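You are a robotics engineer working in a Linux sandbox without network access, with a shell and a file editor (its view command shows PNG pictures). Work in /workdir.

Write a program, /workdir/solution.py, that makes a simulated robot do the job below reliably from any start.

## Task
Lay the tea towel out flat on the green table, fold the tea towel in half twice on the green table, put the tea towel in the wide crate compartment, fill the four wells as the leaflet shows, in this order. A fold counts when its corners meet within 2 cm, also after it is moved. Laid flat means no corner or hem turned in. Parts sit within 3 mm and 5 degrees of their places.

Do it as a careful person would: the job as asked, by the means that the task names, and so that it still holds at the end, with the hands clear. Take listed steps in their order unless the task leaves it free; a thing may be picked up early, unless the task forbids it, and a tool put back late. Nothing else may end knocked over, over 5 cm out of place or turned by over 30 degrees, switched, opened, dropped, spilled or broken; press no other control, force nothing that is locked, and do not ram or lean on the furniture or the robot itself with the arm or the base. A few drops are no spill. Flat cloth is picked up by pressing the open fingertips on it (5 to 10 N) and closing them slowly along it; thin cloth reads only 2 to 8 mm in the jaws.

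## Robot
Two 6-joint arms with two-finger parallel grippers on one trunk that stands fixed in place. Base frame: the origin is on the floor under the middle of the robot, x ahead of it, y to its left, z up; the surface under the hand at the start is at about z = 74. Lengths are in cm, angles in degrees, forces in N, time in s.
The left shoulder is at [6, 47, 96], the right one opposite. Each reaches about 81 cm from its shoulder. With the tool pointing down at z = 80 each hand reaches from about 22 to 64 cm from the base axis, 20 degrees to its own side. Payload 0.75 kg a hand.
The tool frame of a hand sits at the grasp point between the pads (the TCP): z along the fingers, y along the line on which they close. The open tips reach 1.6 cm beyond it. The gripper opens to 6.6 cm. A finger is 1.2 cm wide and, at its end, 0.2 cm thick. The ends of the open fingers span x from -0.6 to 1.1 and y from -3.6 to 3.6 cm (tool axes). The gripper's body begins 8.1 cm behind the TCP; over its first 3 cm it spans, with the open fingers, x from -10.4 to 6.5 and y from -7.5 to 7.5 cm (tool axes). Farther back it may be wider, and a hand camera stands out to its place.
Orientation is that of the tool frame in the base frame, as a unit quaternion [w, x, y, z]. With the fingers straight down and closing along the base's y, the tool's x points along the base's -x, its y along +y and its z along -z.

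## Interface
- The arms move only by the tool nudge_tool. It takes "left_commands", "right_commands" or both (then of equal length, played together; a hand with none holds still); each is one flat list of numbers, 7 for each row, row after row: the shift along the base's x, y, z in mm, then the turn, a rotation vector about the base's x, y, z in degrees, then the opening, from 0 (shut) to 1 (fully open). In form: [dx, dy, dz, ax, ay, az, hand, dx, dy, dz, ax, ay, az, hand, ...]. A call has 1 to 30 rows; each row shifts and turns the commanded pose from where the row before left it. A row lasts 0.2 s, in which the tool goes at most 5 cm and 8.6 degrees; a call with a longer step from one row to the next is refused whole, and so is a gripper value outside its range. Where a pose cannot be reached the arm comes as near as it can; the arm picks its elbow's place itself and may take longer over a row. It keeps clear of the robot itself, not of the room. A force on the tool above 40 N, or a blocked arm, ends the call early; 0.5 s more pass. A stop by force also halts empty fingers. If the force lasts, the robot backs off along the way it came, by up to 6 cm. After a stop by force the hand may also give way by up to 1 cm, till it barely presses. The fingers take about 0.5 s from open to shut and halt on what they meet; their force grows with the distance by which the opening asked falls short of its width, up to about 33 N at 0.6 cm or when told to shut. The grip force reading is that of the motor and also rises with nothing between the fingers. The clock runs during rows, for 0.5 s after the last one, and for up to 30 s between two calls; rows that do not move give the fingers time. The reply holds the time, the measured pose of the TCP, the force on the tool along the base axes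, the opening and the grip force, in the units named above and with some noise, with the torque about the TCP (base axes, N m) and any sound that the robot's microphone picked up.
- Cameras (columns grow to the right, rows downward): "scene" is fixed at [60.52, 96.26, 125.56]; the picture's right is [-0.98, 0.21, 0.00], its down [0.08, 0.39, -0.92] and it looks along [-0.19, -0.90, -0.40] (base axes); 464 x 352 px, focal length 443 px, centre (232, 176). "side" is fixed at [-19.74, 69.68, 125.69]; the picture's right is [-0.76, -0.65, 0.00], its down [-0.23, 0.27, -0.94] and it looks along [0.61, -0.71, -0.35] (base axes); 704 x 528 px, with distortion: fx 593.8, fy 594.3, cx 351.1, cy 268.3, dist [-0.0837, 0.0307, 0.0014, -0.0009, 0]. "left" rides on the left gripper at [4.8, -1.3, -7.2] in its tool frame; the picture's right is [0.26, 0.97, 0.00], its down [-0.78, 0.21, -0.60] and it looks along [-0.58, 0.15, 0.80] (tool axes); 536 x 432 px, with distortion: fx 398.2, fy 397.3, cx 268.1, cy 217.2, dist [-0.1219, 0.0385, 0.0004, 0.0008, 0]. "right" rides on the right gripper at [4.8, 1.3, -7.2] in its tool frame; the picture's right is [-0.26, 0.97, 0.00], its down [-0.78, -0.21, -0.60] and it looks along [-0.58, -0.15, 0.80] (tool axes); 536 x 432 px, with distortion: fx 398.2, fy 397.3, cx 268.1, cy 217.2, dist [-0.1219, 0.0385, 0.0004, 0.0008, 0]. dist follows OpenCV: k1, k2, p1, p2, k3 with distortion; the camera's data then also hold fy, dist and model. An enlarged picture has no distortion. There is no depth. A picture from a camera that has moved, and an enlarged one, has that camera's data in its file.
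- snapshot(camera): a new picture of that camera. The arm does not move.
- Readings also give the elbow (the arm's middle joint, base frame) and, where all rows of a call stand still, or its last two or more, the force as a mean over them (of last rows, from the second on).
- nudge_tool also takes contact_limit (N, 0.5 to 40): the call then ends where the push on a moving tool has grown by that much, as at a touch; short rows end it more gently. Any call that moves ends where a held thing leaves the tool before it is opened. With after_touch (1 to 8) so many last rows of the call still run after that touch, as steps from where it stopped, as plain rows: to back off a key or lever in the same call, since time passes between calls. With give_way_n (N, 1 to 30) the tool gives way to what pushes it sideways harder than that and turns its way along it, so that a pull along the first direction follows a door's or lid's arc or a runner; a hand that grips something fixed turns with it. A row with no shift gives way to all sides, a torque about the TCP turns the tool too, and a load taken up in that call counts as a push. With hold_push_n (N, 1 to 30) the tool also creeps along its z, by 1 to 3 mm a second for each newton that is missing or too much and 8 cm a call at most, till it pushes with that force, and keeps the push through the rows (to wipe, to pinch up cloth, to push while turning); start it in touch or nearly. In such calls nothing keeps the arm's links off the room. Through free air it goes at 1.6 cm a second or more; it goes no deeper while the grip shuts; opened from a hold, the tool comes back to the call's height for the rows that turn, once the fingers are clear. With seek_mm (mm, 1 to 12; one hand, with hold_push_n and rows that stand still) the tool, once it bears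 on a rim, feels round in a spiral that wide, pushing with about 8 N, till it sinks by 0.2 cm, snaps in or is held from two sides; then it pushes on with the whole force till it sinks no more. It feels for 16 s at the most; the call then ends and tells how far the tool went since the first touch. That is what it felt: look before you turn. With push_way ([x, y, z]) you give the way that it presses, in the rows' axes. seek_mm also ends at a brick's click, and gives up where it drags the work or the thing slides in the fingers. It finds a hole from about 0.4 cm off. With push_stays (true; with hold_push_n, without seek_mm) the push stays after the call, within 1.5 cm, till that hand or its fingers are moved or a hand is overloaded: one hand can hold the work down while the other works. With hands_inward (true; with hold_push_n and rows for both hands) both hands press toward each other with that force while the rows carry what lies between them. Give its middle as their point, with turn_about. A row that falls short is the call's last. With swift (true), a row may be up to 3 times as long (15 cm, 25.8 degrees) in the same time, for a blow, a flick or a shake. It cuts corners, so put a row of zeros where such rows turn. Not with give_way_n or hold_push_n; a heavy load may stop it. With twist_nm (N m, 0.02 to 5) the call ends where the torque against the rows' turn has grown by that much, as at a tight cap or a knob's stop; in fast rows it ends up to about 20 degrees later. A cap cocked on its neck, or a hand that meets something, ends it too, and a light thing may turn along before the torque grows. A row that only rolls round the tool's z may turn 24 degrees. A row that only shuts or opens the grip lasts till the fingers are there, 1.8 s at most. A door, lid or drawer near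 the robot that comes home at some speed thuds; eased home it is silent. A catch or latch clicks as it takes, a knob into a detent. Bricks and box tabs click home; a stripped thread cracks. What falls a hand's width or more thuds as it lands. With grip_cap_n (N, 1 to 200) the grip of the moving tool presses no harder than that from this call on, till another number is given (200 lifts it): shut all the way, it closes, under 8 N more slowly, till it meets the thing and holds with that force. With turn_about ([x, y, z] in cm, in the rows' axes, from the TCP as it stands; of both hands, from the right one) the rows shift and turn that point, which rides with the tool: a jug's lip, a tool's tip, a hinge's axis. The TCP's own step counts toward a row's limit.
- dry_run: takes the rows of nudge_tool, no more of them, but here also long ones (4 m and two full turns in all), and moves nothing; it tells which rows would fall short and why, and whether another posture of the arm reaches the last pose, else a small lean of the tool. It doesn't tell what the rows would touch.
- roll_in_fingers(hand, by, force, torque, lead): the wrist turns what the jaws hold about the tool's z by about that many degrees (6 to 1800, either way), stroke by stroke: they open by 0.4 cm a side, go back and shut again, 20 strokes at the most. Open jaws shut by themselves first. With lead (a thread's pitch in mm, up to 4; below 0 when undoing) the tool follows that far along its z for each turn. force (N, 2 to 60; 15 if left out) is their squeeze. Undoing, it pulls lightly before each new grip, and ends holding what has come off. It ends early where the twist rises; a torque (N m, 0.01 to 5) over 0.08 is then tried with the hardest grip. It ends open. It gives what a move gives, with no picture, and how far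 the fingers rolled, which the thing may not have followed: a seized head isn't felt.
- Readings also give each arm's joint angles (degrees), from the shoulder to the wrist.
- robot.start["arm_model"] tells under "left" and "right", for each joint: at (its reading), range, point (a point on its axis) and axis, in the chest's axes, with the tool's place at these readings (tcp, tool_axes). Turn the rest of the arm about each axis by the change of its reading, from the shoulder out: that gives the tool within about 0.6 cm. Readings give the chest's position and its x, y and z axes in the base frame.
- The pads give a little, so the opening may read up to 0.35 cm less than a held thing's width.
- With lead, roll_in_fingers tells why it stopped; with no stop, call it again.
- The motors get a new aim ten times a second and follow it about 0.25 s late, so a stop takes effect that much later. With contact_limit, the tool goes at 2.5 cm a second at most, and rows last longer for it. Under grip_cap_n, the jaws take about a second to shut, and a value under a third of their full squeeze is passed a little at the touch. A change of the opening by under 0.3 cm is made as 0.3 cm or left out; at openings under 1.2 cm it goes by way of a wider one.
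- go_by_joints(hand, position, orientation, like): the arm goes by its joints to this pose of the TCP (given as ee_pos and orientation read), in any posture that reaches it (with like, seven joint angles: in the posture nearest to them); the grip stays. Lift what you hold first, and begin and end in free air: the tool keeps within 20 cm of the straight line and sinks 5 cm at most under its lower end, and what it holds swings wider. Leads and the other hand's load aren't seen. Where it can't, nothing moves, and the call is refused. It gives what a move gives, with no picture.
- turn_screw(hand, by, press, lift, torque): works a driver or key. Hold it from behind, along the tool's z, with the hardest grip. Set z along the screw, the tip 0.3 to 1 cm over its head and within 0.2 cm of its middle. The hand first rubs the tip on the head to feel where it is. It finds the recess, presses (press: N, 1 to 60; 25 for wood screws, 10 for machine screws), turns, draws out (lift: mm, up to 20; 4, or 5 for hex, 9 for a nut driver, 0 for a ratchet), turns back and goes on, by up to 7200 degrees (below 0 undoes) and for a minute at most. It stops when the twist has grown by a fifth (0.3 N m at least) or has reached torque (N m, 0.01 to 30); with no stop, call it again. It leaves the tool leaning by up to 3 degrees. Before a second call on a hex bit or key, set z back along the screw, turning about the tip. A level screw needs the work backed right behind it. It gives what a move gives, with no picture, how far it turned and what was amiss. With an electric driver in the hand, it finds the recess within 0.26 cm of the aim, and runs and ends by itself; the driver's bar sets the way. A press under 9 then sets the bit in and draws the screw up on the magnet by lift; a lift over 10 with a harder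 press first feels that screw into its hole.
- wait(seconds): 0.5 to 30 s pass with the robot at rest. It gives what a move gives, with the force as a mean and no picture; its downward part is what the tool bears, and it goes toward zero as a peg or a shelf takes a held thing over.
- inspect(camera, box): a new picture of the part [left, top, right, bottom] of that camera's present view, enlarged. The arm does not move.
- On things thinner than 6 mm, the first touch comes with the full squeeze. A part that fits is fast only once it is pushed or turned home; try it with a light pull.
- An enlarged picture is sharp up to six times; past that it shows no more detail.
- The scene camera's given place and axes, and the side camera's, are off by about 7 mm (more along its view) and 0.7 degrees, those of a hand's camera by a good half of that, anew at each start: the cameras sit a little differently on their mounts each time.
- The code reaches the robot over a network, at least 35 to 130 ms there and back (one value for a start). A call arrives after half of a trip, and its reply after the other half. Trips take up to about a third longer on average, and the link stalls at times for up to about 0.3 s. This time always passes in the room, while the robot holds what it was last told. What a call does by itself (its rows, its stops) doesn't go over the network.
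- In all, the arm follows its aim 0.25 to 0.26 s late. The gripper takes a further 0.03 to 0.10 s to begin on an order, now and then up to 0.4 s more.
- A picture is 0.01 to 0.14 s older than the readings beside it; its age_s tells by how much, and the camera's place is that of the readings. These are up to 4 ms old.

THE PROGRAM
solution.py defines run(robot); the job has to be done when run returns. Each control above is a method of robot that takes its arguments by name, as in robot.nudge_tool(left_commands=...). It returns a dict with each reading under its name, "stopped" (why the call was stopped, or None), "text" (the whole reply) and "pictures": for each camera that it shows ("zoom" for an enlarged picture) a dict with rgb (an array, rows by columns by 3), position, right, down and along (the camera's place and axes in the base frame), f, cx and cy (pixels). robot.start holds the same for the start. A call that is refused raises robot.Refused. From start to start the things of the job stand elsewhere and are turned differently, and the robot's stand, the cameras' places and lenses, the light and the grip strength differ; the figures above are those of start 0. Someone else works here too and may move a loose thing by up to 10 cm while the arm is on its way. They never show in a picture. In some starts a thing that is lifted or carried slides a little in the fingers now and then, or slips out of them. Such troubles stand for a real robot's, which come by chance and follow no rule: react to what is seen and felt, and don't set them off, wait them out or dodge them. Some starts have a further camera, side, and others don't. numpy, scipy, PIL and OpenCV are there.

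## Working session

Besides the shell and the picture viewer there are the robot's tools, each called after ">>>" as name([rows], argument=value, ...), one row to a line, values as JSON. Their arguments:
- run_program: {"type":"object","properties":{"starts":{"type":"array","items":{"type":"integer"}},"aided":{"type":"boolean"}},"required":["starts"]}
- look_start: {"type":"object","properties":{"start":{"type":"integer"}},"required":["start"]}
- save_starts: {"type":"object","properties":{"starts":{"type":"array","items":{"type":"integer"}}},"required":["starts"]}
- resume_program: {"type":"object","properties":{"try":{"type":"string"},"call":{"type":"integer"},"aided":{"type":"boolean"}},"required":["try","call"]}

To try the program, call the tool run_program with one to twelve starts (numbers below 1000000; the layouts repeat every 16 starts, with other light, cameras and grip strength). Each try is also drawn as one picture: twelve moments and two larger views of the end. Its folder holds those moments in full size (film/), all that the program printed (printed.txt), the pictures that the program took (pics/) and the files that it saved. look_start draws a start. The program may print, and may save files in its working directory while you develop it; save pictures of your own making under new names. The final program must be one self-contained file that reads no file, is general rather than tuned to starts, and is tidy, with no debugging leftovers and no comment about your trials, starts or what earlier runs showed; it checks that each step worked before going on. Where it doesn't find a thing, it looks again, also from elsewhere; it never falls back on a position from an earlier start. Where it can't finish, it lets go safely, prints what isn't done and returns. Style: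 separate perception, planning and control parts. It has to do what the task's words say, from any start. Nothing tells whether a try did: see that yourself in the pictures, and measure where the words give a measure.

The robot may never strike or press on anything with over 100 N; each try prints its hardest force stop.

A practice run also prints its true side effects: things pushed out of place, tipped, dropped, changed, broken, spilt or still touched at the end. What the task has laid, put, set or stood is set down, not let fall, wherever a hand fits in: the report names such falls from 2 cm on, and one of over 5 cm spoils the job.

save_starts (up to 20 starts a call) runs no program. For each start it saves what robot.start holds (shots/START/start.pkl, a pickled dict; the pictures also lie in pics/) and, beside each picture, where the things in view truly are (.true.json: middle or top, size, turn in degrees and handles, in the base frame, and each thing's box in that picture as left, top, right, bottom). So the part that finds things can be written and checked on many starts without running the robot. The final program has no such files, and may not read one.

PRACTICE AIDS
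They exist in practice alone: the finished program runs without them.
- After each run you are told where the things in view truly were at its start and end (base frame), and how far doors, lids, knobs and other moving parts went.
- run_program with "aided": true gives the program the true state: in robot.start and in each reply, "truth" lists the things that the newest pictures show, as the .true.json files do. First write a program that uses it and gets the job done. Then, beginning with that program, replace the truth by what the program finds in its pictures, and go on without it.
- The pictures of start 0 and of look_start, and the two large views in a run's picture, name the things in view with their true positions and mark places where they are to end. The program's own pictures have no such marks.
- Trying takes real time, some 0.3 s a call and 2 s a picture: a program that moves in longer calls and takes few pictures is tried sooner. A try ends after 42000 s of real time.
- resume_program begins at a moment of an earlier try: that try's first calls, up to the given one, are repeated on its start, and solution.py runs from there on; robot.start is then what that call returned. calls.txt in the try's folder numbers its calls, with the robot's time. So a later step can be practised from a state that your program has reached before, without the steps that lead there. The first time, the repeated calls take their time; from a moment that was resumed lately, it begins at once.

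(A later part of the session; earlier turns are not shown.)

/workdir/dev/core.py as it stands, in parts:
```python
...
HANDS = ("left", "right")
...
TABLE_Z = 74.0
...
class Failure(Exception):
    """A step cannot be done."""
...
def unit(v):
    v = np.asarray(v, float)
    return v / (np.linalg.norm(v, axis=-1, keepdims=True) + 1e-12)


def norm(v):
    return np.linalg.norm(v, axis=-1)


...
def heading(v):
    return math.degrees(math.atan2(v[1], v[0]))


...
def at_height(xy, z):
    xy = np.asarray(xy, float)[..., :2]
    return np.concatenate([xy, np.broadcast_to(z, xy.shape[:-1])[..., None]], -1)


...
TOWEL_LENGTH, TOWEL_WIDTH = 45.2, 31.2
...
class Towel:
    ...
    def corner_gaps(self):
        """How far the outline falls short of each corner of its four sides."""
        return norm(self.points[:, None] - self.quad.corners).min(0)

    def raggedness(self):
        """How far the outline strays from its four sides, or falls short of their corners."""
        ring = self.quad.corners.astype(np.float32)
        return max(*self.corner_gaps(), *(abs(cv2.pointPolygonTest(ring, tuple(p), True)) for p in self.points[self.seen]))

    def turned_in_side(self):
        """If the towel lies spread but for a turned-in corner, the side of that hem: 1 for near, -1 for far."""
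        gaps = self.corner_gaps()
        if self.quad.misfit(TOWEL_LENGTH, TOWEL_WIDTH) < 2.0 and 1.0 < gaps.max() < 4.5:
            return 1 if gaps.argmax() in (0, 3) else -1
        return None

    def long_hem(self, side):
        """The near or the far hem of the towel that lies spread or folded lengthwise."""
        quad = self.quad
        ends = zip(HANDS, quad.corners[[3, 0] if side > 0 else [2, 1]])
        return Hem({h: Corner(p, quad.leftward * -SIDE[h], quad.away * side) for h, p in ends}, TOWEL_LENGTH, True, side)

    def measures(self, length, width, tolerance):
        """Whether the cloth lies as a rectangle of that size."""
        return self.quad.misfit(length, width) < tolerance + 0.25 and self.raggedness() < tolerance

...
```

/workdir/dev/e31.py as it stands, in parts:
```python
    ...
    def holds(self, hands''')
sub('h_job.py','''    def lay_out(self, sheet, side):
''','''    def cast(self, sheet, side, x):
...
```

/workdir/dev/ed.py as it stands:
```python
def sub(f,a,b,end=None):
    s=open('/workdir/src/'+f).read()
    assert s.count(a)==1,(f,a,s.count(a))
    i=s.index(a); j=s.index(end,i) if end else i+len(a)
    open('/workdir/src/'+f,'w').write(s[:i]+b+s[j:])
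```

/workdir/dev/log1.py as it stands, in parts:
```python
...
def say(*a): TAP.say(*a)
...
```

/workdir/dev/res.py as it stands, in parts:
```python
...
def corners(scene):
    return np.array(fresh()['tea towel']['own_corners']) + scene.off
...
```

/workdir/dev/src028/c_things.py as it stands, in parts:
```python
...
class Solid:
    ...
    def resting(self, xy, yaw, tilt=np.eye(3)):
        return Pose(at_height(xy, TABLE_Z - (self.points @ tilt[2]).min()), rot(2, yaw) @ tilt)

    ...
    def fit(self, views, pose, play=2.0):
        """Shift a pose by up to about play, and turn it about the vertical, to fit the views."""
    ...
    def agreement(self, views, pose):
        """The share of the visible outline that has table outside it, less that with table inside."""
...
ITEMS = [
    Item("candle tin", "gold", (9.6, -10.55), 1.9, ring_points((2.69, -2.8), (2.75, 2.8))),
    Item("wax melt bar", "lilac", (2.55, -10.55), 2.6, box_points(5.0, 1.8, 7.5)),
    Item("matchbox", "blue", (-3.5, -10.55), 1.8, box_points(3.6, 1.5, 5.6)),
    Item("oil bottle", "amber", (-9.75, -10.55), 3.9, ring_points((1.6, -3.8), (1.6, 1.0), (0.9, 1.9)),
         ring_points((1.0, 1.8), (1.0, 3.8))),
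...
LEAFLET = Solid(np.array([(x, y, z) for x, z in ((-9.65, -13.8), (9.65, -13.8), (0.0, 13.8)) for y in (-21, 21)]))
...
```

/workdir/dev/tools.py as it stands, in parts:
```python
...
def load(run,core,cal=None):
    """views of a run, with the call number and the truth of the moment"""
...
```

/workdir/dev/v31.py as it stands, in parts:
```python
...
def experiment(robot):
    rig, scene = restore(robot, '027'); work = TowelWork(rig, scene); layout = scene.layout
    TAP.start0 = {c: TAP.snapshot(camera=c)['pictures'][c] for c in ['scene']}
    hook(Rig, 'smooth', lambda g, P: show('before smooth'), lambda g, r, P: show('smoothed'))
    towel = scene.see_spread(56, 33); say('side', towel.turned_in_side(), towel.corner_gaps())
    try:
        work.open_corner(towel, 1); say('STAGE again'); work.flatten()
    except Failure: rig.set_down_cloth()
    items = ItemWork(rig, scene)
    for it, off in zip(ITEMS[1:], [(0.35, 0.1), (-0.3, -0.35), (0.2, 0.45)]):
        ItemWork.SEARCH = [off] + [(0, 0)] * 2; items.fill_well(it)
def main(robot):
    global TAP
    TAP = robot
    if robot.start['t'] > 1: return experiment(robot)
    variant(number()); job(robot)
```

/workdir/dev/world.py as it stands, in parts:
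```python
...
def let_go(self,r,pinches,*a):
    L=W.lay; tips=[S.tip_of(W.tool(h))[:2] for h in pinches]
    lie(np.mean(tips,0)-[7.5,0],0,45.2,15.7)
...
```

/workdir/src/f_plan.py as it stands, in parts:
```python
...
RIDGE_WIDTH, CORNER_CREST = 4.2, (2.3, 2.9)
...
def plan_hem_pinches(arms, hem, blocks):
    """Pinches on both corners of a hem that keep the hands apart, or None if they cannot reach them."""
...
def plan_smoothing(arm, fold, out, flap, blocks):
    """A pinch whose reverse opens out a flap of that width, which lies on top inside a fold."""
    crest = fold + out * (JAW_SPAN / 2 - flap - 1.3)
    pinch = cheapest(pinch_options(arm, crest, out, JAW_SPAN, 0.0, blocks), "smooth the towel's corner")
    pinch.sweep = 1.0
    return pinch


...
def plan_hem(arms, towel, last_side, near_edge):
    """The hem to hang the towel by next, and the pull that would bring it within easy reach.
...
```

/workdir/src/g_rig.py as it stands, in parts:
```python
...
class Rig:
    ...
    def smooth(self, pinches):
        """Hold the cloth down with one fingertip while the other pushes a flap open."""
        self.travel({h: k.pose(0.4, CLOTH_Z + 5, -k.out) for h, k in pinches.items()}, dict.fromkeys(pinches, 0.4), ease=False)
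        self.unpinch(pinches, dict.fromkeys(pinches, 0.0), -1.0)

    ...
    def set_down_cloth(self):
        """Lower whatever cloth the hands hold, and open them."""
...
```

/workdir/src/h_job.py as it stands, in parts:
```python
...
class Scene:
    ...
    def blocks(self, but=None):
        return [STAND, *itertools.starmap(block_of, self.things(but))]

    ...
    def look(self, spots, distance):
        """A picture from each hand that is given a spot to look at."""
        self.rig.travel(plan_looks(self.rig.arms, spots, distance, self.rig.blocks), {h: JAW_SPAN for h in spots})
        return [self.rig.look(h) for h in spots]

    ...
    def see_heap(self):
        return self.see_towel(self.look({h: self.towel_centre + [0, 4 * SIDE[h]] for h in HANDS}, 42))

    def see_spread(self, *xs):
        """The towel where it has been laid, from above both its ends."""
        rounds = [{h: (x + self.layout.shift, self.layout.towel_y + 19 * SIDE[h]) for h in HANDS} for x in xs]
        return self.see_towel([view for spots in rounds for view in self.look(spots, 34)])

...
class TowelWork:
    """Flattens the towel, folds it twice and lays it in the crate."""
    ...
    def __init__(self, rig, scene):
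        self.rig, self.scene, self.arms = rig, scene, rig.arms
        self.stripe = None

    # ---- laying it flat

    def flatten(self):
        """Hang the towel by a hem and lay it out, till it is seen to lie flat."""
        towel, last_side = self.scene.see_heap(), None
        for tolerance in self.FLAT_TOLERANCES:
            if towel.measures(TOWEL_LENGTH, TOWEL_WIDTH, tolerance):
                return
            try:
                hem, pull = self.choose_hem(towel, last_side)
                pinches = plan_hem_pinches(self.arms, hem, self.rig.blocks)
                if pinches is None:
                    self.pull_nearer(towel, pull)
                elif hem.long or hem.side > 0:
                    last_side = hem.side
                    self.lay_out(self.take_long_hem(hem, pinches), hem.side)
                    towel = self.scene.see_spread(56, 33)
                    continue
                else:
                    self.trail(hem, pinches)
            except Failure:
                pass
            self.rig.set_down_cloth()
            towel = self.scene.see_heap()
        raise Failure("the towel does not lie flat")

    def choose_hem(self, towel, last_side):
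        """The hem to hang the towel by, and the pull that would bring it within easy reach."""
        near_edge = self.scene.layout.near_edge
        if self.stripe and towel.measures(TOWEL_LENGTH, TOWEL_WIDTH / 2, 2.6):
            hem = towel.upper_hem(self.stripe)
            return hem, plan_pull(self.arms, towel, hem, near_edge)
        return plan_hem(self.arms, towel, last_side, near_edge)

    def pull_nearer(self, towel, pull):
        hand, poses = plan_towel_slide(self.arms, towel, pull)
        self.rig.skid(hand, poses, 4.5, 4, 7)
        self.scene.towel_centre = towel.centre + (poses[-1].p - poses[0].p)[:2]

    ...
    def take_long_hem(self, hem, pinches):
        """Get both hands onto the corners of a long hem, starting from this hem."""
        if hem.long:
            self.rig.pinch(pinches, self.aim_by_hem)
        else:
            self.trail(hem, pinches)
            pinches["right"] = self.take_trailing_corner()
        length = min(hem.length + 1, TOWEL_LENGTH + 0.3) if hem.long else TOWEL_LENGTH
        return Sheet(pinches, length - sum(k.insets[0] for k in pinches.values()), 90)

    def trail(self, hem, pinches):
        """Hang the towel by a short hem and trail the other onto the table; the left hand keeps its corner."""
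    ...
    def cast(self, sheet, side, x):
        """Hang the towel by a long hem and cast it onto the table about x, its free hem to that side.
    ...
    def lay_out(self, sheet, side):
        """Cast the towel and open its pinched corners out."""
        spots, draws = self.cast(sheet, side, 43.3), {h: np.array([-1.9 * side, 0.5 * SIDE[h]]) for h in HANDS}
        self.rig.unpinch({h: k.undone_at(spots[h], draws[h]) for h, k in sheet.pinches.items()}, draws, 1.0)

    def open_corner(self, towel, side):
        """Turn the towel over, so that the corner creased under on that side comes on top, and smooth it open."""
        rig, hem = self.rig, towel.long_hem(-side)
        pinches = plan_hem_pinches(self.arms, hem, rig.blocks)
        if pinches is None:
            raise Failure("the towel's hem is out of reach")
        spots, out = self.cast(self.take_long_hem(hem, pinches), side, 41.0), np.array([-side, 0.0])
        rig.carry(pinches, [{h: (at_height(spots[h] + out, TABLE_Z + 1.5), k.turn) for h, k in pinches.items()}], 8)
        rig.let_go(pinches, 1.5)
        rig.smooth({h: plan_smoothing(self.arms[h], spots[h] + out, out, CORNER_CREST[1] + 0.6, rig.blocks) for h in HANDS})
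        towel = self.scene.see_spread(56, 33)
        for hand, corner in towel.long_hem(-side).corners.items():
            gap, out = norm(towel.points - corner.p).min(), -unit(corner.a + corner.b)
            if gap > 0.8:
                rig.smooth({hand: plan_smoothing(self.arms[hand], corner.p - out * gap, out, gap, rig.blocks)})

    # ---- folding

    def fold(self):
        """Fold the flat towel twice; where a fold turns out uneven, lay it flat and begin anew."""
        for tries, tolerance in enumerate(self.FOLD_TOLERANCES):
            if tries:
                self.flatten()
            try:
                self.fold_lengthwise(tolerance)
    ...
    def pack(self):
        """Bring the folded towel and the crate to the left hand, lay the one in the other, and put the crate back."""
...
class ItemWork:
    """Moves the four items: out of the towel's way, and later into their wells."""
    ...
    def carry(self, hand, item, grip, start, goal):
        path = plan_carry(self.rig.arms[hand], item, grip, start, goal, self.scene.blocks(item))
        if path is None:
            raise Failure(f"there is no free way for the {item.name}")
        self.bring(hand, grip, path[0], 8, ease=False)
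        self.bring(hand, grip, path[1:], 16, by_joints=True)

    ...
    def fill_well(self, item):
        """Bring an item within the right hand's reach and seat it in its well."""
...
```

```bash
cd /workdir; cat src/g_rig.py; grep -n "crate " runs/027_start161/dev.txt | head -3; grep -n "seen" runs/027_start161/dev.txt | cut -c1-200 | head -20
```

```text
# ======================================================================================
# Control
# ======================================================================================

GRIP_FORCE = 15
CLOTH_Z = TABLE_Z + 0.2
# The most that the jaws read on a ridge of a single layer, and on the folded towel's end if it lies straight in them.
RIDGE_THICKNESS, END_THICKNESS = 0.3, 0.7


class Rig:
    """Moves the hands to true poses, making up for joint errors, sag and friction."""

    ROW_TIME = 0.2

    def __init__(self, robot):
        self.robot = robot
        self.reading = robot.start
        self.arms = {h: Arm(h, robot.start) for h in HANDS}
        self.blocks = [STAND]
        self.width = {h: JAW_SPAN for h in HANDS}
        self.push = {h: 0.0 for h in HANDS}
        self.goal, self.aim, self.drag, self.pivot = {}, {}, {}, {}
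        for hand in HANDS:
            self.drag[hand] = np.zeros(6)
            self.resync(hand)

    # ---- readings

    def read_joints(self, hand):
        return np.array(self.reading[hand + "_joint angles"], float)[Arm.JOINTS]

    def joints(self, hand):
        q = self.read_joints(hand)
        return q + self.arms[hand].offset(q)

    def pose(self, hand):
        return self.arms[hand].forward(self.joints(hand))

    def opening(self, hand):
        return self.reading[hand + "_opening"]

    def force(self, hand):
        return np.array(self.reading[hand + "_force"], float)

    def look(self, hand):
        picture = self.robot.snapshot(camera=hand)["pictures"][hand]
        return View(picture, self.arms[hand], self.read_joints(hand), self.opening(hand))

    # ---- moving

    def aim_for(self, hand, q):
        """The pose to ask for so that the joints come to rest at the true angles q."""
        arm = self.arms[hand]
        return arm.forward(q - arm.offset(q) - arm.rest_error(q, self.drag[hand], self.push[hand]))

    def resync(self, hand):
        """Take the motors' aim anew from where the hand rests."""
        self.goal[hand] = self.pivot[hand] = self.joints(hand)
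        self.aim[hand] = self.aim_for(hand, self.goal[hand])

    def target(self, hand):
        """The true pose that the hand was last sent to."""
        return self.arms[hand].forward(self.goal[hand])

    def next_row(self, hand, q, width, push):
        """The row that takes the hand on to the joint angles q."""
        self.push[hand] = push
        moved = q - self.pivot[hand]
        self.drag[hand] = np.where(abs(moved) > 0.2, np.sign(moved), self.drag[hand])
        self.pivot[hand] = np.where(moved * self.drag[hand] > 0, q, self.pivot[hand])
        before, after = self.aim[hand], self.aim_for(hand, q)
        after = blend(before, after, 1 / max(1.0, pose_gap(before, after, 4.9, 8.4)))
        self.goal[hand], self.aim[hand], self.width[hand] = q, after, width
        return [*(after.p - before.p) * 10, *turn_vector(after.R @ before.R.T), min(1.0, width / JAW_SPAN)]

    def play(self, tracks, widths=None, pushes=None, **options):
        """Run rows of joint angles, jaw widths and downward pushes per hand; False if cut short."""
        count = max(len(track) for track in tracks.values())
        for first in range(0, count, 30):
            commands = {}
            for hand, track in tracks.items():
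                columns = track, (widths or {}).get(hand, [self.width[hand]]), (pushes or {}).get(hand, [0.0])
                rows = [self.next_row(hand, *(column[min(i, len(column) - 1)] for column in columns))
                        for i in range(first, min(first + 30, count))]
                commands[hand + "_commands"] = [float(x) for row in rows for x in row]
            self.reading = self.robot.nudge_tool(**commands, **options)
            if self.reading["stopped"] or "out of reach" in self.reading["text"]:
                for hand in tracks:
                    self.push[hand] = 0.0
                    self.resync(hand)
                return False
        return True

    def track(self, hand, poses, counts, by_joints=False):
        """Joint angles row by row, from the hand's goal through the poses."""
        arm, track = self.arms[hand], []
        q, pose = self.goal[hand], self.target(hand)
        for goal, count in zip(poses, counts):
            end = arm.inverse(goal, -6)
            for share in np.arange(1, count + 1) / count:
                if by_joints and end is not None:
                    track.append(q + (end - q) * share)
                else:
                    track.append(arm.inverse(blend(pose, goal, share), -6))
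            if any(step is None for step in track) or (by_joints and abs(end - q).max() > 200):
                raise Failure(f"the {hand} hand cannot reach {np.round(goal.p)}")
            q, pose = end, goal
        return track

    def follow(self, fine, speed, widths=None, ease=True, calm=False, **options):
        """Run finely stepped joint tracks at speed cm/s; calm ones do not set hanging cloth swinging."""
        step, rows = min(speed * self.ROW_TIME, 3.6), 1e-6
        for hand, joints in fine.items():
            poses = [self.arms[hand].forward(q) for q in joints]
            gaps = [pose_gap(a, b, step, min(6.5, 2 + 2 * step)) for a, b in zip(poses, poses[1:])]
            rows = np.maximum(rows, np.maximum(gaps, abs(np.diff(joints, axis=0)).max(1) / 11))
        clock = np.r_[0, np.cumsum(rows)]
        times = np.linspace(0, clock[-1], math.ceil(clock[-1]) + 1)
        times = np.r_[times[1:-1], times[-1] - times[1] * np.array([0.35, 0.08] * (ease and not calm) + [0])]
        times = np.pad(times, 3 * calm, constant_values=(0, times[-1]))
        window = np.ones(4) / 4 if calm else np.ones(1)
        tracks = {h: list(np.array([np.convolve(np.interp(times, clock, q), window, "valid") for q in joints.T]).T)
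                  for h, joints in fine.items()}
        return self.play(tracks, {h: [w] for h, w in (widths or {}).items()}, **options)

    def move(self, paths, speed=15.0, by_joints=False, **options):
        """Move the hands together through their poses (one or a list per hand)."""
        paths = {h: [p] if isinstance(p, Pose) else list(p) for h, p in paths.items()}
        counts = np.max([[1 + int(pose_gap(a, b, 1.5, 4)) for a, b in zip([self.target(h)] + poses, poses)]
                         for h, poses in paths.items()], axis=0)
        fine = {h: np.array([self.goal[h]] + self.track(h, poses, counts, by_joints)) for h, poses in paths.items()}
        return self.follow(fine, speed, **options)

    def travel(self, goals, widths=None, speed=20.0, ease=True):
        """Take hands to poses by a free way; an empty hand that is in the way goes home."""
        ends = {h: self.arms[h].inverse(pose, -2) for h, pose in goals.items()}
        if any(q is None for q in ends.values()):
            raise Failure("a hand cannot reach its goal")
        stages = plan_travel(self.arms, self.goal, ends, self.blocks, [h for h in HANDS if h in goals or self.width[h] > 0.1])
        for stage in stages:
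            last = stage is stages[-1]
            if not self.follow(stage, speed, widths, ease and last) and not last:
                raise Failure("a hand was stopped on its way")

    def settle(self, hands, tolerance=0.15, tries=3):
        """Correct what the hands, in free air, are still off their goals."""
        for _ in range(tries):
            goals = {h: self.goal[h] for h in hands if norm(self.pose(h).p - self.target(h).p) > tolerance}
            if not goals:
                return
            for hand in goals:
                self.resync(hand)
            self.play({h: [q, q] for h, q in goals.items()})

    def jaws(self, widths, rows=2, goals=None, **options):
        """Open or shut the jaws evenly over so many rows, while the hands go on to goals."""
        goals = {h: (goals or {}).get(h, raised(self.target(h), 0.02)) for h in widths}
        tracks = {h: self.track(h, [goals[h]], [rows + 1]) for h in widths}
        ramps = {h: np.linspace(self.width[h], w, rows + 1)[1:] for h, w in widths.items()}
        return self.play(tracks, ramps, **options)

    def tips(self):
        return {h: tip_of(self.target(h)) for h in HANDS}

    # ---- cloth

    def press(self, poses, push, starts=None):
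        """Set the fingertips down with a push; returns how far above their poses they stop."""
        self.move(starts or {h: raised(pose, 1.2) for h, pose in poses.items()}, 8)
        self.settle(poses, 0.2, 2)
        self.play({h: self.track(h, [pose, pose], [3, 3]) for h, pose in poses.items()}, None,
                  {h: [0, 0, 0, push / 2, push] for h in poses})
        return {h: float(np.clip(self.pose(h).p[2] - pose.p[2], -0.5, 0.8)) for h, pose in poses.items()}

    def wipe(self, paths, push, widths=None, **options):
        """Take the pressed fingertips through poses, one a row."""
        self.play({h: self.track(h, poses, [1] * len(poses)) for h, poses in paths.items()}, widths,
                  {h: [push] for h in paths}, **options)

    def gather(self, pinches, push, rows=6):
        """Press the fingertips down, shut them along the table and lift them a little."""
        level = self.press({h: k.pose(k.width, CLOTH_Z) for h, k in pinches.items()}, push)
        widths = {h: [k.width, *np.linspace(k.width, 0, rows + 1), 0, 0] for h, k in pinches.items()}
        self.wipe({h: [k.pose(max(0.4, w), CLOTH_Z + level[h]) for w in widths[h][:-1]] for h, k in pinches.items()},
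                  push, {h: steps[1:] for h, steps in widths.items()}, grip_cap_n=200)
        self.move({h: k.pose(0.4, CLOTH_Z + 2.5) for h, k in pinches.items()}, 7, ease=False)

    def pinch(self, pinches, aim):
        """Pinch up the cloth where aim(view, pinch) says; a pinch that reads empty or too thick is made anew."""
        self.travel({h: k.pose(k.width, CLOTH_Z + 4) for h, k in pinches.items()}, {h: k.width for h, k in pinches.items()})
        push = 10.0
        for thickest in (RIDGE_THICKNESS, JAW_SPAN):
            for hand, pinch in pinches.items():
                pinch.spot = pinch.spot + pinch.out * aim(self.look(hand), pinch)
            self.gather(pinches, push)
            pinches = {h: k for h, k in pinches.items() if not self.holds([h]) or self.opening(h) > thickest}
            if not pinches:
                return
            push = 8.0 if self.holds(pinches) else 15.0
            self.unpinch(pinches, dict.fromkeys(pinches, 0.0))
        raise Failure("a pinch missed the towel")

    def unpinch(self, pinches, draws, lead=0.0, push=7.0, rows=6):
        """Set pinched ridges down from a lead farther out, open them along the table, and draw the cloth taut."""
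        z, shares = CLOTH_Z, np.linspace(0, 1, rows + 1)[1:]
        level = self.press({h: k.pose(0.4, z) for h, k in pinches.items()}, push,
                           {h: k.pose(0.4, z + 1.6, k.out * lead) for h, k in pinches.items()})
        widths = {h: 0.4 + (k.width - 0.4) * shares for h, k in pinches.items()}
        self.wipe({h: [k.pose(w, z + level[h]) for w in [0.4, *widths[h]]]
                   + [k.pose(k.width, z + level[h], draws[h] * t) for t in (0, 0.25, 0.5, 0.75, 1, 1)]
                   for h, k in pinches.items()}, push, widths)
        self.move({h: k.pose(k.width, z + 4, draws[h]) for h, k in pinches.items()}, 8)

    def smooth(self, pinches):
        """Hold the cloth down with one fingertip while the other pushes a flap open."""
        self.travel({h: k.pose(0.4, CLOTH_Z + 5, -k.out) for h, k in pinches.items()}, dict.fromkeys(pinches, 0.4), ease=False)
        self.unpinch(pinches, dict.fromkeys(pinches, 0.0), -1.0)

    def holds(self, hands, thickness=0.08):
        return all(self.opening(h) >= thickness for h in hands)

    def carry(self, pinches, stations, speed=None, **options):
        """Take pinched cloth through stations (a point and a turn per hand); one a row if no speed is given."""
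        paths = {h: [k.carried(*station[h]) for station in stations] for h, k in pinches.items()}
        for hand, pinch in pinches.items():
            pinch.turn = stations[-1][hand][1]
        for _ in range(3):
            if speed:
                done = self.move(paths, speed, by_joints=True, **options)
            else:
                done = self.play({h: self.track(h, poses, [1] * len(poses), True) for h, poses in paths.items()})
            if "force" in (self.reading["stopped"] or "") or not self.holds(pinches):
                raise Failure("the towel was lost or caught on its way")
            if done:
                return
            passed = np.argmin(sum(norm([pose.p for pose in poses] - self.target(h).p) for h, poses in paths.items()))
            paths = {h: poses[min(passed + 1, len(poses) - 1):] for h, poses in paths.items()}

    def let_go(self, pinches, width=3.5, rise=7.0):
        """Open the outer fingers only, and rise."""
        outs = {h: at_height(along(heading(k.out) + k.turn), 0.0) for h, k in pinches.items()}
        tips = {h: self.tips()[h] + outs[h] * (width / 2 - 0.2) for h in pinches}
        self.jaws({h: width for h in pinches}, 4, {h: k.carried(tips[h]) for h, k in pinches.items()})
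        self.move({h: k.carried(tips[h] + UP * rise) for h, k in pinches.items()}, 10, ease=False)

    def skid(self, hand, poses, width, push, hover=2.5):
        """Slide cloth over the table under the open fingertips."""
        self.travel(dict(HOME, **{hand: raised(poses[0], hover)}), {hand: width}, ease=False)
        level = self.press({hand: poses[0]}, push)[hand]
        self.wipe({hand: [raised(pose, level) for pose in poses[1:] + poses[-1:]]}, push)
        self.resync(hand)
        self.move({hand: raised(self.target(hand), hover + 0.5)}, 8, ease=False)

    def set_down_cloth(self):
        """Lower whatever cloth the hands hold, and open them."""
        tips = {h: tip for h, tip in self.tips().items() if self.width[h] < 0.1}
        if tips:
            clear = min(block.distance(at_height(tip, TABLE_Z + 3)) for block in self.blocks for tip in tips.values()) > 8
            drop = max(0, min(tip[2] for tip in tips.values()) - TABLE_Z - (5 if clear else 12))
            self.move({h: reaching(self.arms[h], tip - UP * drop, self.target(h).R, -2) for h, tip in tips.items()},
                      12, by_joints=True)
            self.jaws({h: JAW_SPAN for h in tips})

    # ---- items

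    def back_off(self, hand, way):
        """Draw the hand back along its fingers, if they are down among the things."""
        if tip_of(self.target(hand))[2] < CRUISE_Z - 3:
            self.move({hand: drawn_back(self.target(hand), way)}, 12, ease=False)

    def seek(self, hand):
        """Feel round with the held item for the hole below it, and push it home."""
        self.play({hand: [self.goal[hand]] * 3}, hold_push_n=6, seek_mm=5)
        self.resync(hand)

    def grip(self, hand, width):
        """Shut the jaws gently; True if they hold something about that wide."""
        self.jaws({hand: 0.0}, 2, grip_cap_n=GRIP_FORCE)
        self.play({hand: [self.goal[hand]] * 2})
        return abs(self.opening(hand) + 0.15 - width) < 0.5
1:[30 30s 110r] crate [ 41.7 -49.1  75.8] -0.7012710924937191 leaflet [ 70.53 -44.62  87.8 ] edges 20.1 40.79999999999856
21:[87 126s 320r] seen [[30.9, -5.6], [53.3, -24.1], [59.7, -4.9], [47.3, 9.9]] L [20.21 22.57] W [29.04 19.37] rag 8.2 area 398
26:[97 141s 405r] seen [[47.4, -22.8], [59.5, -1.8], [44.5, 14.5], [26.8, -1.1]] L [22.14 29.92] W [24.28 23.59] rag 10.0 area 465
61:[160 242s 1226r] seen [[23.7, -26.3], [52.6, -28.3], [56.9, 17.0], [27.0, 18.9]] L [45.44 45.37] W [28.99 29.95] rag 7.4 area 1245
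81:[193 285s 1480r] seen [[28.7, -25.5], [59.5, -25.5], [59.5, 20.1], [28.3, 19.5]] L [45.61 45.06] W [30.84 31.25] rag 2.6 area 1423
101:[229 333s 1783r] seen [[25.2, -25.1], [56.3, -25.9], [57.9, 19.6], [26.3, 20.9]] L [45.5  46.02] W [31.06 31.62] rag 2.4 area 1432
121:[264 378s 2068r] seen [[28.3, -25.7], [59.4, -25.9], [59.8, 20.1], [28.4, 20.1]] L [45.94 45.8 ] W [31.18 31.44] rag 2.5 area 1438
142:[300 447s 2504r] seen [[24.7, -24.5], [56.2, -25.9], [57.5, 20.0], [26.9, 20.7]] L [45.99 45.22] W [31.58 30.59] rag 2.7 area 1415
162:[331 493s 2811r] seen [[28.2, -26.0], [59.7, -26.0], [59.9, 19.9], [28.7, 19.6]] L [45.87 45.59] W [31.54 31.27] rag 2.7 area 1434
183:[367 552s 3254r] seen [[25.0, -25.0], [56.5, -25.8], [57.4, 20.1], [26.6, 20.2]] L [45.91 45.25] W [31.53 30.78] rag 2.7 area 1417
203:[404 600s 3561r] seen [[28.0, -25.8], [59.5, -26.1], [59.7, 20.1], [28.3, 19.9]] L [46.19 45.72] W [31.47 31.36] rag 2.6 area 1440
230:[450 680s 3977r] seen [[25.9, -26.8], [57.1, -26.9], [57.4, 18.8], [26.0, 19.0]] L [45.8  45.76] W [31.21 31.43] rag 2.4 area 1439
250:[485 726s 4260r] seen [[29.0, -26.0], [59.9, -25.6], [59.8, 20.3], [28.2, 19.9]] L [45.84 45.89] W [30.92 31.59] rag 2.3 area 1436
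```

```bash
cd /workdir; ls shots/1 shots/1/pics | head -30; python3 -c "
import json,glob
for f in glob.glob('shots/1/pics/*scene*.true.json'):
    for t in (json.load(open(f)) if isinstance(json.load(open(f)),list) else json.load(open(f)).values()): print(str(t)[:250])
"; grep -n "def find_leaflet" -A28 src/c_things.py; grep -n "def fresh" -B2 -A12 dev/*.py | head -40; ls runs/027_start161/
```

```text
shots/1:
pics
start.pkl

shots/1/pics:
000_left.json
000_left.png
000_left.true.json
000_right.json
000_right.png
000_right.true.json
000_scene.json
000_scene.png
000_scene.true.json
000_side.json
000_side.png
000_side.true.json
0.0
[{'name': 'tea towel', 'centre': [45.1, -7.6, 75.8], 'corners': [[31.8, -5.8, 74.2], [53.2, -23.7, 74.2], [58.5, -9.3, 74.1], [51.6, 3.2, 74.1]], 'top_z': 79.9, 'own_corners': [[36.3, -1.5, 74.1], [44.1, -1.4, 74.1], [51.6, 3.2, 74.1], [53.2, -23.7, 
311:def find_leaflet(views, top, crate):
312-    """The pose of the leaflet's stand, which is behind the crate."""
313-    x, y = top.xy[..., 0], top.xy[..., 1]
314-    paper = ~top.bare & (top.count("cloth") > 0) & (x > crate.p[0] + 14.5) & (x < crate.p[0] + 36) & (y < crate.p[1] + 40)
315-    cells = top.xy[top.patch(paper & (y > crate.p[1] - 27))]
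316-    guess = np.percentile(cells[:, 0], 5) + LEAFLET_SIZE[0] / 2, np.percentile(cells[:, 1], 98) - LEAFLET_SIZE[1] / 2
317-    return LEAFLET.fit(views, LEAFLET.resting(guess, 0), 5.0)
dev/log1.py-7-NAMES = dict(zip(ITEMS, ('candle tin', 'wax melt bar', 'blue matchbox', 'small oil bottle')))
dev/log1.py-8-def say(*a): TAP.say(*a)
dev/log1.py:9:def fresh():
dev/log1.py-10-    TAP.snapshot(camera='scene'); return TAP.truth
dev/log1.py-11-def tw(tag, side=False):
dev/log1.py-12-    if side and 'side' in TAP.start['pictures']: TAP.snapshot(camera='side')
dev/log1.py-13-    T = fresh().get('tea towel')
dev/log1.py-14-    if T: say(tag, 'open', T['lies_open'], 'top', T['top_z'], T['own_corners'])
dev/log1.py-15-def ti(item, tag, pose=None):
dev/log1.py-16-    T = TAP.truth.get(NAMES[item])
dev/log1.py-17-    if T: say(tag, item.name, T['centre'], 'yaw', T['yaw'], 'tilt', T['tilt'], '' if pose is None else 'est err %s dyaw %.0f up %.0f' % (pose.p - T['centre'], wrap(heading(pose.R[:, 0]) - T['yaw'], 180), pose.R[2, 2]))
dev/log1.py-18-def hook(cls, name, before=None, after=None):
dev/log1.py-19-    f = getattr(cls, name)
dev/log1.py-20-    def g(self, *a, **k):
dev/log1.py-21-        if before: before(self, *a)
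cal.pkl
calls.txt
dev.txt
film
film.png
log.pkl
pics
printed.txt
solution.py
```

```bash
cd /workdir; grep -n "def plan_hem(" -B1 -A32 src/f_plan.py; grep -n "def plan_smoothing" -A16 src/f_plan.py; grep -n "^class Pinch" -A62 src/f_plan.py; cat dev/ed.py
```

```text
331-
332:def plan_hem(arms, towel, last_side, near_edge):
333-    """The hem to hang the towel by next, and the pull that would bring it within easy reach.
334-
335-    A clear long hem saves a step; of the two, the one that was cast free last has the smoother corners.
336-    A short hem on the robot's side takes a step more.
337-    """
338-    def cost(likeness, hem, pull):
339-        if hem.long:
340-            bonus = (1 + 0.4 * hem.side if likeness >= 9 else -2) - 3 * (hem.side == last_side)
341-        else:
342-            bonus = -2.5 * (hem.side < 0)
343-        return norm(pull) / 25 - likeness - bonus
344-
345-    options = [(likeness, hem, plan_pull(arms, towel, hem, near_edge)) for likeness, hem in towel.hems()]
346-    return cheapest(((cost(*option), option[1:]) for option in options), "take the towel by a hem")
347-
348-
349-def plan_pull(arms, towel, hem, near_edge):
350-    """By how much the towel has to slide for both hands to reach a hem's corners with ease."""
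351-    reaches = {"left": 55 if hem.long else 57, "right": 54}
352-    nearest = min(0.0, near_edge + 4 - towel.points[:, 0].min())
353-    shifts = np.array(list(itertools.product(np.arange(nearest, 10), range(-25, 26))))
354-    beyond = np.max([norm(hem.corners[h].p + shifts - arms[h].shoulder[:2]) - reaches[h] for h in HANDS], axis=0)
355-    return shifts[np.argmin(norm(shifts) + 4 * np.maximum(beyond, 0))]
356-
357-
358-def leading_spot(towel, way):
359-    """The spot well inside the towel's outline from which it is best pulled along that way."""
360-    spots = towel.points - towel.outward * 3.6
361-    spots = spots[norm(spots[:, None] - towel.points).min(1) > 3.2]
362-    if len(spots) == 0:
363-        return towel.centre
364-    return spots[np.argmax((spots - towel.centre) @ way - abs((spots - towel.centre) @ across(way)))]
302:def plan_smoothing(arm, fold, out, flap, blocks):
303-    """A pinch whose reverse opens out a flap of that width, which lies on top inside a fold."""
304-    crest = fold + out * (JAW_SPAN / 2 - flap - 1.3)
305-    pinch = cheapest(pinch_options(arm, crest, out, JAW_SPAN, 0.0, blocks), "smooth the towel's corner")
306-    pinch.sweep = 1.0
307-    return pinch
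308-
309-
310-class Sheet:
311-    """The towel held by both hands a span apart, the left one along a heading from the right and a drop lower."""
312-
313-    def __init__(self, pinches, span, angle, drop=0.0):
314-        self.pinches, self.span, self.angle, self.drop = pinches, span, angle, drop
315-
316-    def station(self, middle, span, angle, share):
317-        """Each hand's point and turn."""
318-        return {h: (middle + at_height(along(angle) * span / 2 * SIDE[h], -self.drop * share * (h == "left")),
205:class Pinch:
206-    """One fingertip stands on the cloth at a spot, the other a width out from it, and they shut.
207-
208-    With sweep 0 they meet in the middle; with sweep 1 only the outer finger moves.  The cloth
209-    is later to be turned by the angle goal.
210-    """
211-
212-    def __init__(self, arm, spot, out, width, yaw, pitch, goal=0.0, sweep=0.0):
213-        self.arm, self.spot, self.out, self.width, self.yaw, self.pitch = arm, spot, out, width, yaw, pitch
214-        self.goal, self.sweep, self.turn = goal, sweep, 0.0
215-        # For a pinch by a corner: the spot's place along its hems, and the way from the crest out to the bare table.
216-        self.insets = self.margin = None
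217-
218-    @property
219-    def crest(self):
220-        return self.spot + self.out * self.width / 2
221-
222-    def pose(self, width, z, shift=0.0):
223-        """The hand with the jaws that wide and the fingertips at the height z."""
224-        R = tool_axes(self.yaw, self.pitch)
225-        middle = self.crest + shift - self.out * self.sweep * (self.width - width) / 2
226-        return tip_pose(at_height(middle, z + 0.6 * abs(R[2, 0])), R)
227-
228-    def possible(self, blocks, draw=0.0):
229-        steps = (self.width, 0, 0.0), (0.4, 0, 0.0), (0.4, 2.5, 0.0), (self.width, 0, draw), (self.width, 4, draw)
230-        joints = [self.arm.inverse(self.pose(width, TABLE_Z + z, shift), 2) for width, z, shift in steps]
231-        return all(q is not None for q in joints) and gap_to_blocks(arm_balls(self.arm, joints[0], self.width), blocks) > 0.5
232-
233-    @cached_property
234-    def balls(self):
235-        """The room that the hand takes when it has lifted the cloth."""
236-        return arm_balls(self.arm, self.arm.inverse(self.pose(0.4, TABLE_Z + 2.5)), 0.4)
237-
238-    def carried(self, tip, turn=None):
239-        """The hand with the pinched spot at a point, turned about the vertical since the pinch."""
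240-        return reaching(self.arm, tip, tool_axes(self.yaw + (self.turn if turn is None else turn)))
241-
242-    def undone_at(self, spot, draw):
243-        """The pinch whose reverse opens this one out from a spot, with room for a draw after it."""
244-        options = (Pinch(self.arm, spot, along(heading(self.out) + self.goal), self.width, self.yaw + self.goal, pitch, sweep=1.0)
245-                   for pitch in PITCHES)
246-        return cheapest(((abs(k.pitch), k) for k in options if k.possible([STAND], draw)), "set the towel down")
247-
248-
249-def pinch_options(arm, crest, out, width, goal, blocks):
250-    """The ways to make a pinch, with their costs; each leaves room to be aimed a little farther out or in."""
251-    bearing = heading(crest - arm.shoulder[:2])
252-    for flip in (90, -90):
253-        yaw = bearing + wrap(heading(out) + flip - bearing)
254-        roll = max(abs(yaw - bearing), abs(yaw + goal - bearing))
255-        options = (Pinch(arm, crest - out * width / 2, out, width, yaw, pitch, goal) for pitch in PITCHES)
256-        for pinch in itertools.islice((k for k in options if k.possible(blocks, out * np.sign(out @ along(bearing)))), 1):
257-            yield abs(pinch.pitch) + 0.1 * roll + 2 * max(0, roll - 135), pinch
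258-
259-
260-def cheapest(options, what):
261-    options = list(options)
262-    if not options:
263-        raise Failure(f"there is no way to {what}")
264-    return min(options, key=lambda option: option[0])[1]
265-
266-
267-def turn_between(start, end):
def sub(f,a,b,end=None):
    s=open('/workdir/src/'+f).read()
    assert s.count(a)==1,(f,a,s.count(a))
    i=s.index(a); j=s.index(end,i) if end else i+len(a)
    open('/workdir/src/'+f,'w').write(s[:i]+b+s[j:])
```

```bash
cd /workdir/dev; cat > e32.py <<'EOF'
from ed import sub
sub('h_job.py', '''    def flatten(self):''', '''    def flatten(self):
        """Work on the towel till it is seen to lie flat; a corner that stays turned in after a second cast is creased."""
        towel, turned_in, self.held_side = self.scene.see_heap(), None, None
        for tolerance in self.FLAT_TOLERANCES:
            if towel.measures(TOWEL_LENGTH, TOWEL_WIDTH, tolerance):
                return
            before, turned_in = turned_in, towel.turned_in_side()
            try:
                towel = self.open_crease(towel, turned_in) if turned_in and turned_in == before else self.spread(towel)
            except Failure:
                self.rig.set_down_cloth()
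                towel = self.scene.see_heap()
        raise Failure("the towel does not lie flat")

    def spread(self, towel):
        """Hang the towel by a hem and lay it out, or prepare for that; returns the towel as it then lies."""
        hem, pull = self.choose_hem(towel)
        pinches = plan_hem_pinches(self.arms, hem, self.rig.blocks)
        if pinches and (hem.long or hem.side > 0):
            self.lay_out(self.take_long_hem(hem, pinches), hem.side)
            return self.scene.see_spread(56, 33)
        if pinches:
            self.trail(hem, pinches)
        else:
            self.pull_nearer(towel, pull)
        self.rig.set_down_cloth()
        return self.scene.see_heap()

    def choose_hem(self, towel):
''', end='''        """The hem to hang the towel by, and''')
sub('h_job.py', 'return plan_hem(self.arms, towel, last_side, near_edge)', 'return plan_hem(self.arms, towel, self.held_side, near_edge)')
sub('h_job.py', '        self.stripe = None\n', '        self.stripe = self.held_side = None\n')
sub('h_job.py', '''        """Get both hands onto the corners of a long hem, starting from this hem."""
''', '''        """Get both hands onto the corners of a long hem, starting from this hem."""
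        self.held_side = hem.side
''')
sub('h_job.py', '''    def open_corner(self, towel, side):''', '''    def open_crease(self, towel, side):
        """Turn the towel over, so that the corner creased under on that side comes on top, and smooth it open."""
        rig, hem = self.rig, towel.long_hem(-side)
        pinches = plan_hem_pinches(self.arms, hem, rig.blocks)
        if pinches is None:
            return self.spread(towel)
        spots, out = self.cast(self.take_long_hem(hem, pinches), side, 41.0), np.array([-side, 0.0])
        rig.carry(pinches, [{h: (at_height(spots[h] + out, TABLE_Z + 1.5), k.turn) for h, k in pinches.items()}], 8)
        rig.let_go(pinches, 1.5)
        rig.smooth({h: plan_smoothing(self.arms[h], spots[h] + out, out, CORNER_CREST[1] + 0.6, rig.blocks) for h in HANDS})
        towel = self.scene.see_spread(56, 33)
        for _ in range(3):
            side = towel.turned_in_side()
            if side is None:
                break
            for hand, corner in towel.long_hem(side).corners.items():
                gap, out = norm(towel.points - corner.p).min(), -unit(corner.a + corner.b)
                if gap > 0.8:
                    rig.smooth({hand: plan_smoothing(self.arms[hand], corner.p - out * gap, out, gap, rig.blocks)})
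            towel = self.scene.see_spread(56, 33)
        return towel

''', end='''    # ---- folding''')
EOF
python3 e32.py; sed -n '/def flatten/,/def pull_nearer/p' ../src/h_job.py | tail -22
python3 - <<'EOF'
s=open('v31.py').read()
a=s.index('    towel = scene.see_spread(56, 33); say'); b=s.index('def main')
s=s[:a]+'''    views = [v for p in ((62, -36), (64, -48), (58, -28)) for v in scene.look({'right': p}, 44)]
    scene.leaflet = min((LEAFLET.fit(views, LEAFLET.resting(scene.leaflet.p[:2], yaw), 2.0) for yaw in (-25, 0, 25)), key=lambda p: -LEAFLET.agreement(views, p))
    say('leaflet', scene.leaflet.p, heading(scene.leaflet.R[:, 0])); rig.blocks = scene.blocks()
    towel = scene.see_spread(56, 33); say('side', towel.turned_in_side(), towel.corner_gaps())
    if towel.turned_in_side() != 1: return
    try:
        towel = work.open_crease(towel, 1); say('STAGE again', towel.corner_gaps(), towel.raggedness())
    except Failure: rig.set_down_cloth()
    TowelWork.FLAT_TOLERANCES = [0.85, 0.85, 3.0, 3.0]
    work.flatten(); work.fold(); work.pack()
    items = ItemWork(rig, scene)
    for it, off in zip(ITEMS, [(-0.35, 0.2), (0.35, 0.1), (-0.3, -0.35), (0.2, 0.45)]):
        ItemWork.SEARCH = [off] + [(0, 0)] * 3; items.fill_well(it)
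'''+s[b:]
open('v32.py','w').write(s)
EOF
cd ..; dev/build.sh dev/devkit.py dev/log1.py dev/res.py dev/v32.py dev/last.py; grep -n "hook(TowelWork\|flatten\|open_corner" dev/log1.py dev/world.py | cut -c1-200; grep -n "def fit\b\|def fit(\|def agreement" -A3 src/c_things.py; grep -n "^LEAFLET" src/*.py
```

```text
        """Hang the towel by a hem and lay it out, or prepare for that; returns the towel as it then lies."""
        hem, pull = self.choose_hem(towel)
        pinches = plan_hem_pinches(self.arms, hem, self.rig.blocks)
        if pinches and (hem.long or hem.side > 0):
            self.lay_out(self.take_long_hem(hem, pinches), hem.side)
            return self.scene.see_spread(56, 33)
        if pinches:
            self.trail(hem, pinches)
        else:
            self.pull_nearer(towel, pull)
        self.rig.set_down_cloth()
        return self.scene.see_heap()

    def choose_hem(self, towel):
        """The hem to hang the towel by, and the pull that would bring it within easy reach."""
        near_edge = self.scene.layout.near_edge
        if self.stripe and towel.measures(TOWEL_LENGTH, TOWEL_WIDTH / 2, 2.6):
            hem = towel.upper_hem(self.stripe)
            return hem, plan_pull(self.arms, towel, hem, near_edge)
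        return plan_hem(self.arms, towel, self.held_side, near_edge)

    def pull_nearer(self, towel, pull):
dev/log1.py:46:for cls, names in ((TowelWork, ('flatten', 'fold_lengthwise', 'fold_across', 'pack')), (ItemWork, ('clear_table', 'fill_well'))):
dev/log1.py:48:hook(TowelWork, 'choose_hem', after=lambda s, r, t, *a: say('hem', 'long' if r[0].long else 'short', r[0].side, [r[0].corners[h].p for h in HANDS], r[0].length, 'pull', r[1]))
dev/log1.py:54:hook(TowelWork, 'aim_by_stripe', after=lambda s, r, *a: say('stripe aim %.2f' % r, s.stripe))
dev/log1.py:62:hook(TowelWork, 'move_crate', after=lambda s, r, xy: (say('CRATE goal', xy, 'seen', s.scene.crate.p), tc('crate is'), say('GAPS', gaps())))
dev/log1.py:65:hook(TowelWork, 'bring_end', after=lambda s, r, *a: (rep(s.rig, ['left'], 'brought'), tw('brought', True), say('GAPS', gaps())) if getattr(s, 'packing', 0) else 0)
dev/log1.py:66:hook(TowelWork, 'lay_in_crate', lambda s, *a: setattr(s, 'packing', 1), lambda s, r, *a: say('LAID', gaps()))
dev/log1.py:68:hook(TowelWork, 'trail', after=lambda s, r, *a: tw('trailed', True))
dev/log1.py:69:hook(TowelWork, 'take_overhang', after=lambda s, r, *a: (say('depth', a[0] - r.depth), rep(s.rig, ['left'], 'taken'), s.rig.look('left')))
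dev/log1.py:70:hook(TowelWork, 'pack', after=lambda s, r: tw('packed', True))
dev/world.py:118:hook(S.ItemWork,'clear_table',stage('clear')); hook(T_,'flatten',stage('flatten')); hook(T_,'fold_lengthwise',stage('fold1')); hook(S.Towel,'fold_mismatch',after=lambda self,r,*a:r>.6
69:    def fit(self, views, pose, play=2.0):
70-        """Shift a pose by up to about play, and turn it about the vertical, to fit the views."""
71-        def moved(x):
72-            return Pose(pose.p + [x[0], x[1], 0], rot(2, x[2] * 10) @ pose.R)
--
92:    def agreement(self, views, pose):
93-        """The share of the visible outline that has table outside it, less that with table inside."""
94-        outer, inner = [], []
95-        for view in views:
src/c_things.py:215:LEAFLET_SIZE = np.array([19.3, 42.0, 27.6])
src/c_things.py:216:LEAFLET = Solid(np.array([(x, y, z) for x, z in ((-9.65, -13.8), (9.65, -13.8), (0.0, 13.8)) for y in (-21, 21)]))
```

>>> resume_program(try="027_start161", call=266, aided=true)

```text
start 161: the program ran to its end; ended at 668 s after 213 calls; force stops 0; side effects: none; picture: runs/032_start161/film.png
truly, at the start (base frame, cm): tea towel middle [45.1, -7.5, 75.8], its own corners [[36.3, -1.5, 74.1], [44.1, -1.3, 74.1], [51.6, 3.2, 74.1], [53.2, -23.7, 74.2]], 29% lying open; green table top [55.0, -19.0, 74.0], turned 90.0 degrees; wide crate compartment top [42.0, -45.5, 74.5], turned -90.0 degrees; candle tin middle [57.5, 0.9, 76.8], turned 67.0 degrees; wax melt bar middle [54.2, 16.2, 77.7], turned 75.0 degrees; blue matchbox middle [39.7, 16.7, 76.8], turned -89.0 degrees; small oil bottle middle [34.3, 24.8, 77.8], turned -76.0 degrees; gift crate middle [42.0, -49.0, 75.8], turned -90.0 degrees
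truly, at the end (base frame, cm): tea towel middle [44.2, -3.5, 74.1], its own corners [[28.9, -26.3, 74.1], [59.0, -25.0, 75.5], [59.5, 19.8, 74.1], [28.7, 18.4, 75.5]], 100% lying open; green table top [55.0, -19.0, 74.0], turned 90.0 degrees; wide crate compartment top [42.0, -45.5, 74.5], turned -90.0 degrees; candle tin middle [64.2, 25.2, 76.8], turned 61.0 degrees; wax melt bar middle [53.9, 28.6, 77.7], turned 150.0 degrees; blue matchbox middle [60.4, 32.6, 76.8], turned 1.0 degrees; small oil bottle middle [54.2, 36.7, 77.8], turned -48.0 degrees
; work.fold(); work.pack()
    ~~~~~~~~~~~~^^
  File "solution.py", line 2400, in g
    r = f(self, *a, **k)
  File "solution.py", line 1899, in flatten
    raise Failure("the towel does not lie flat")
<run_path>.Failure: the towel does not lie flat
```

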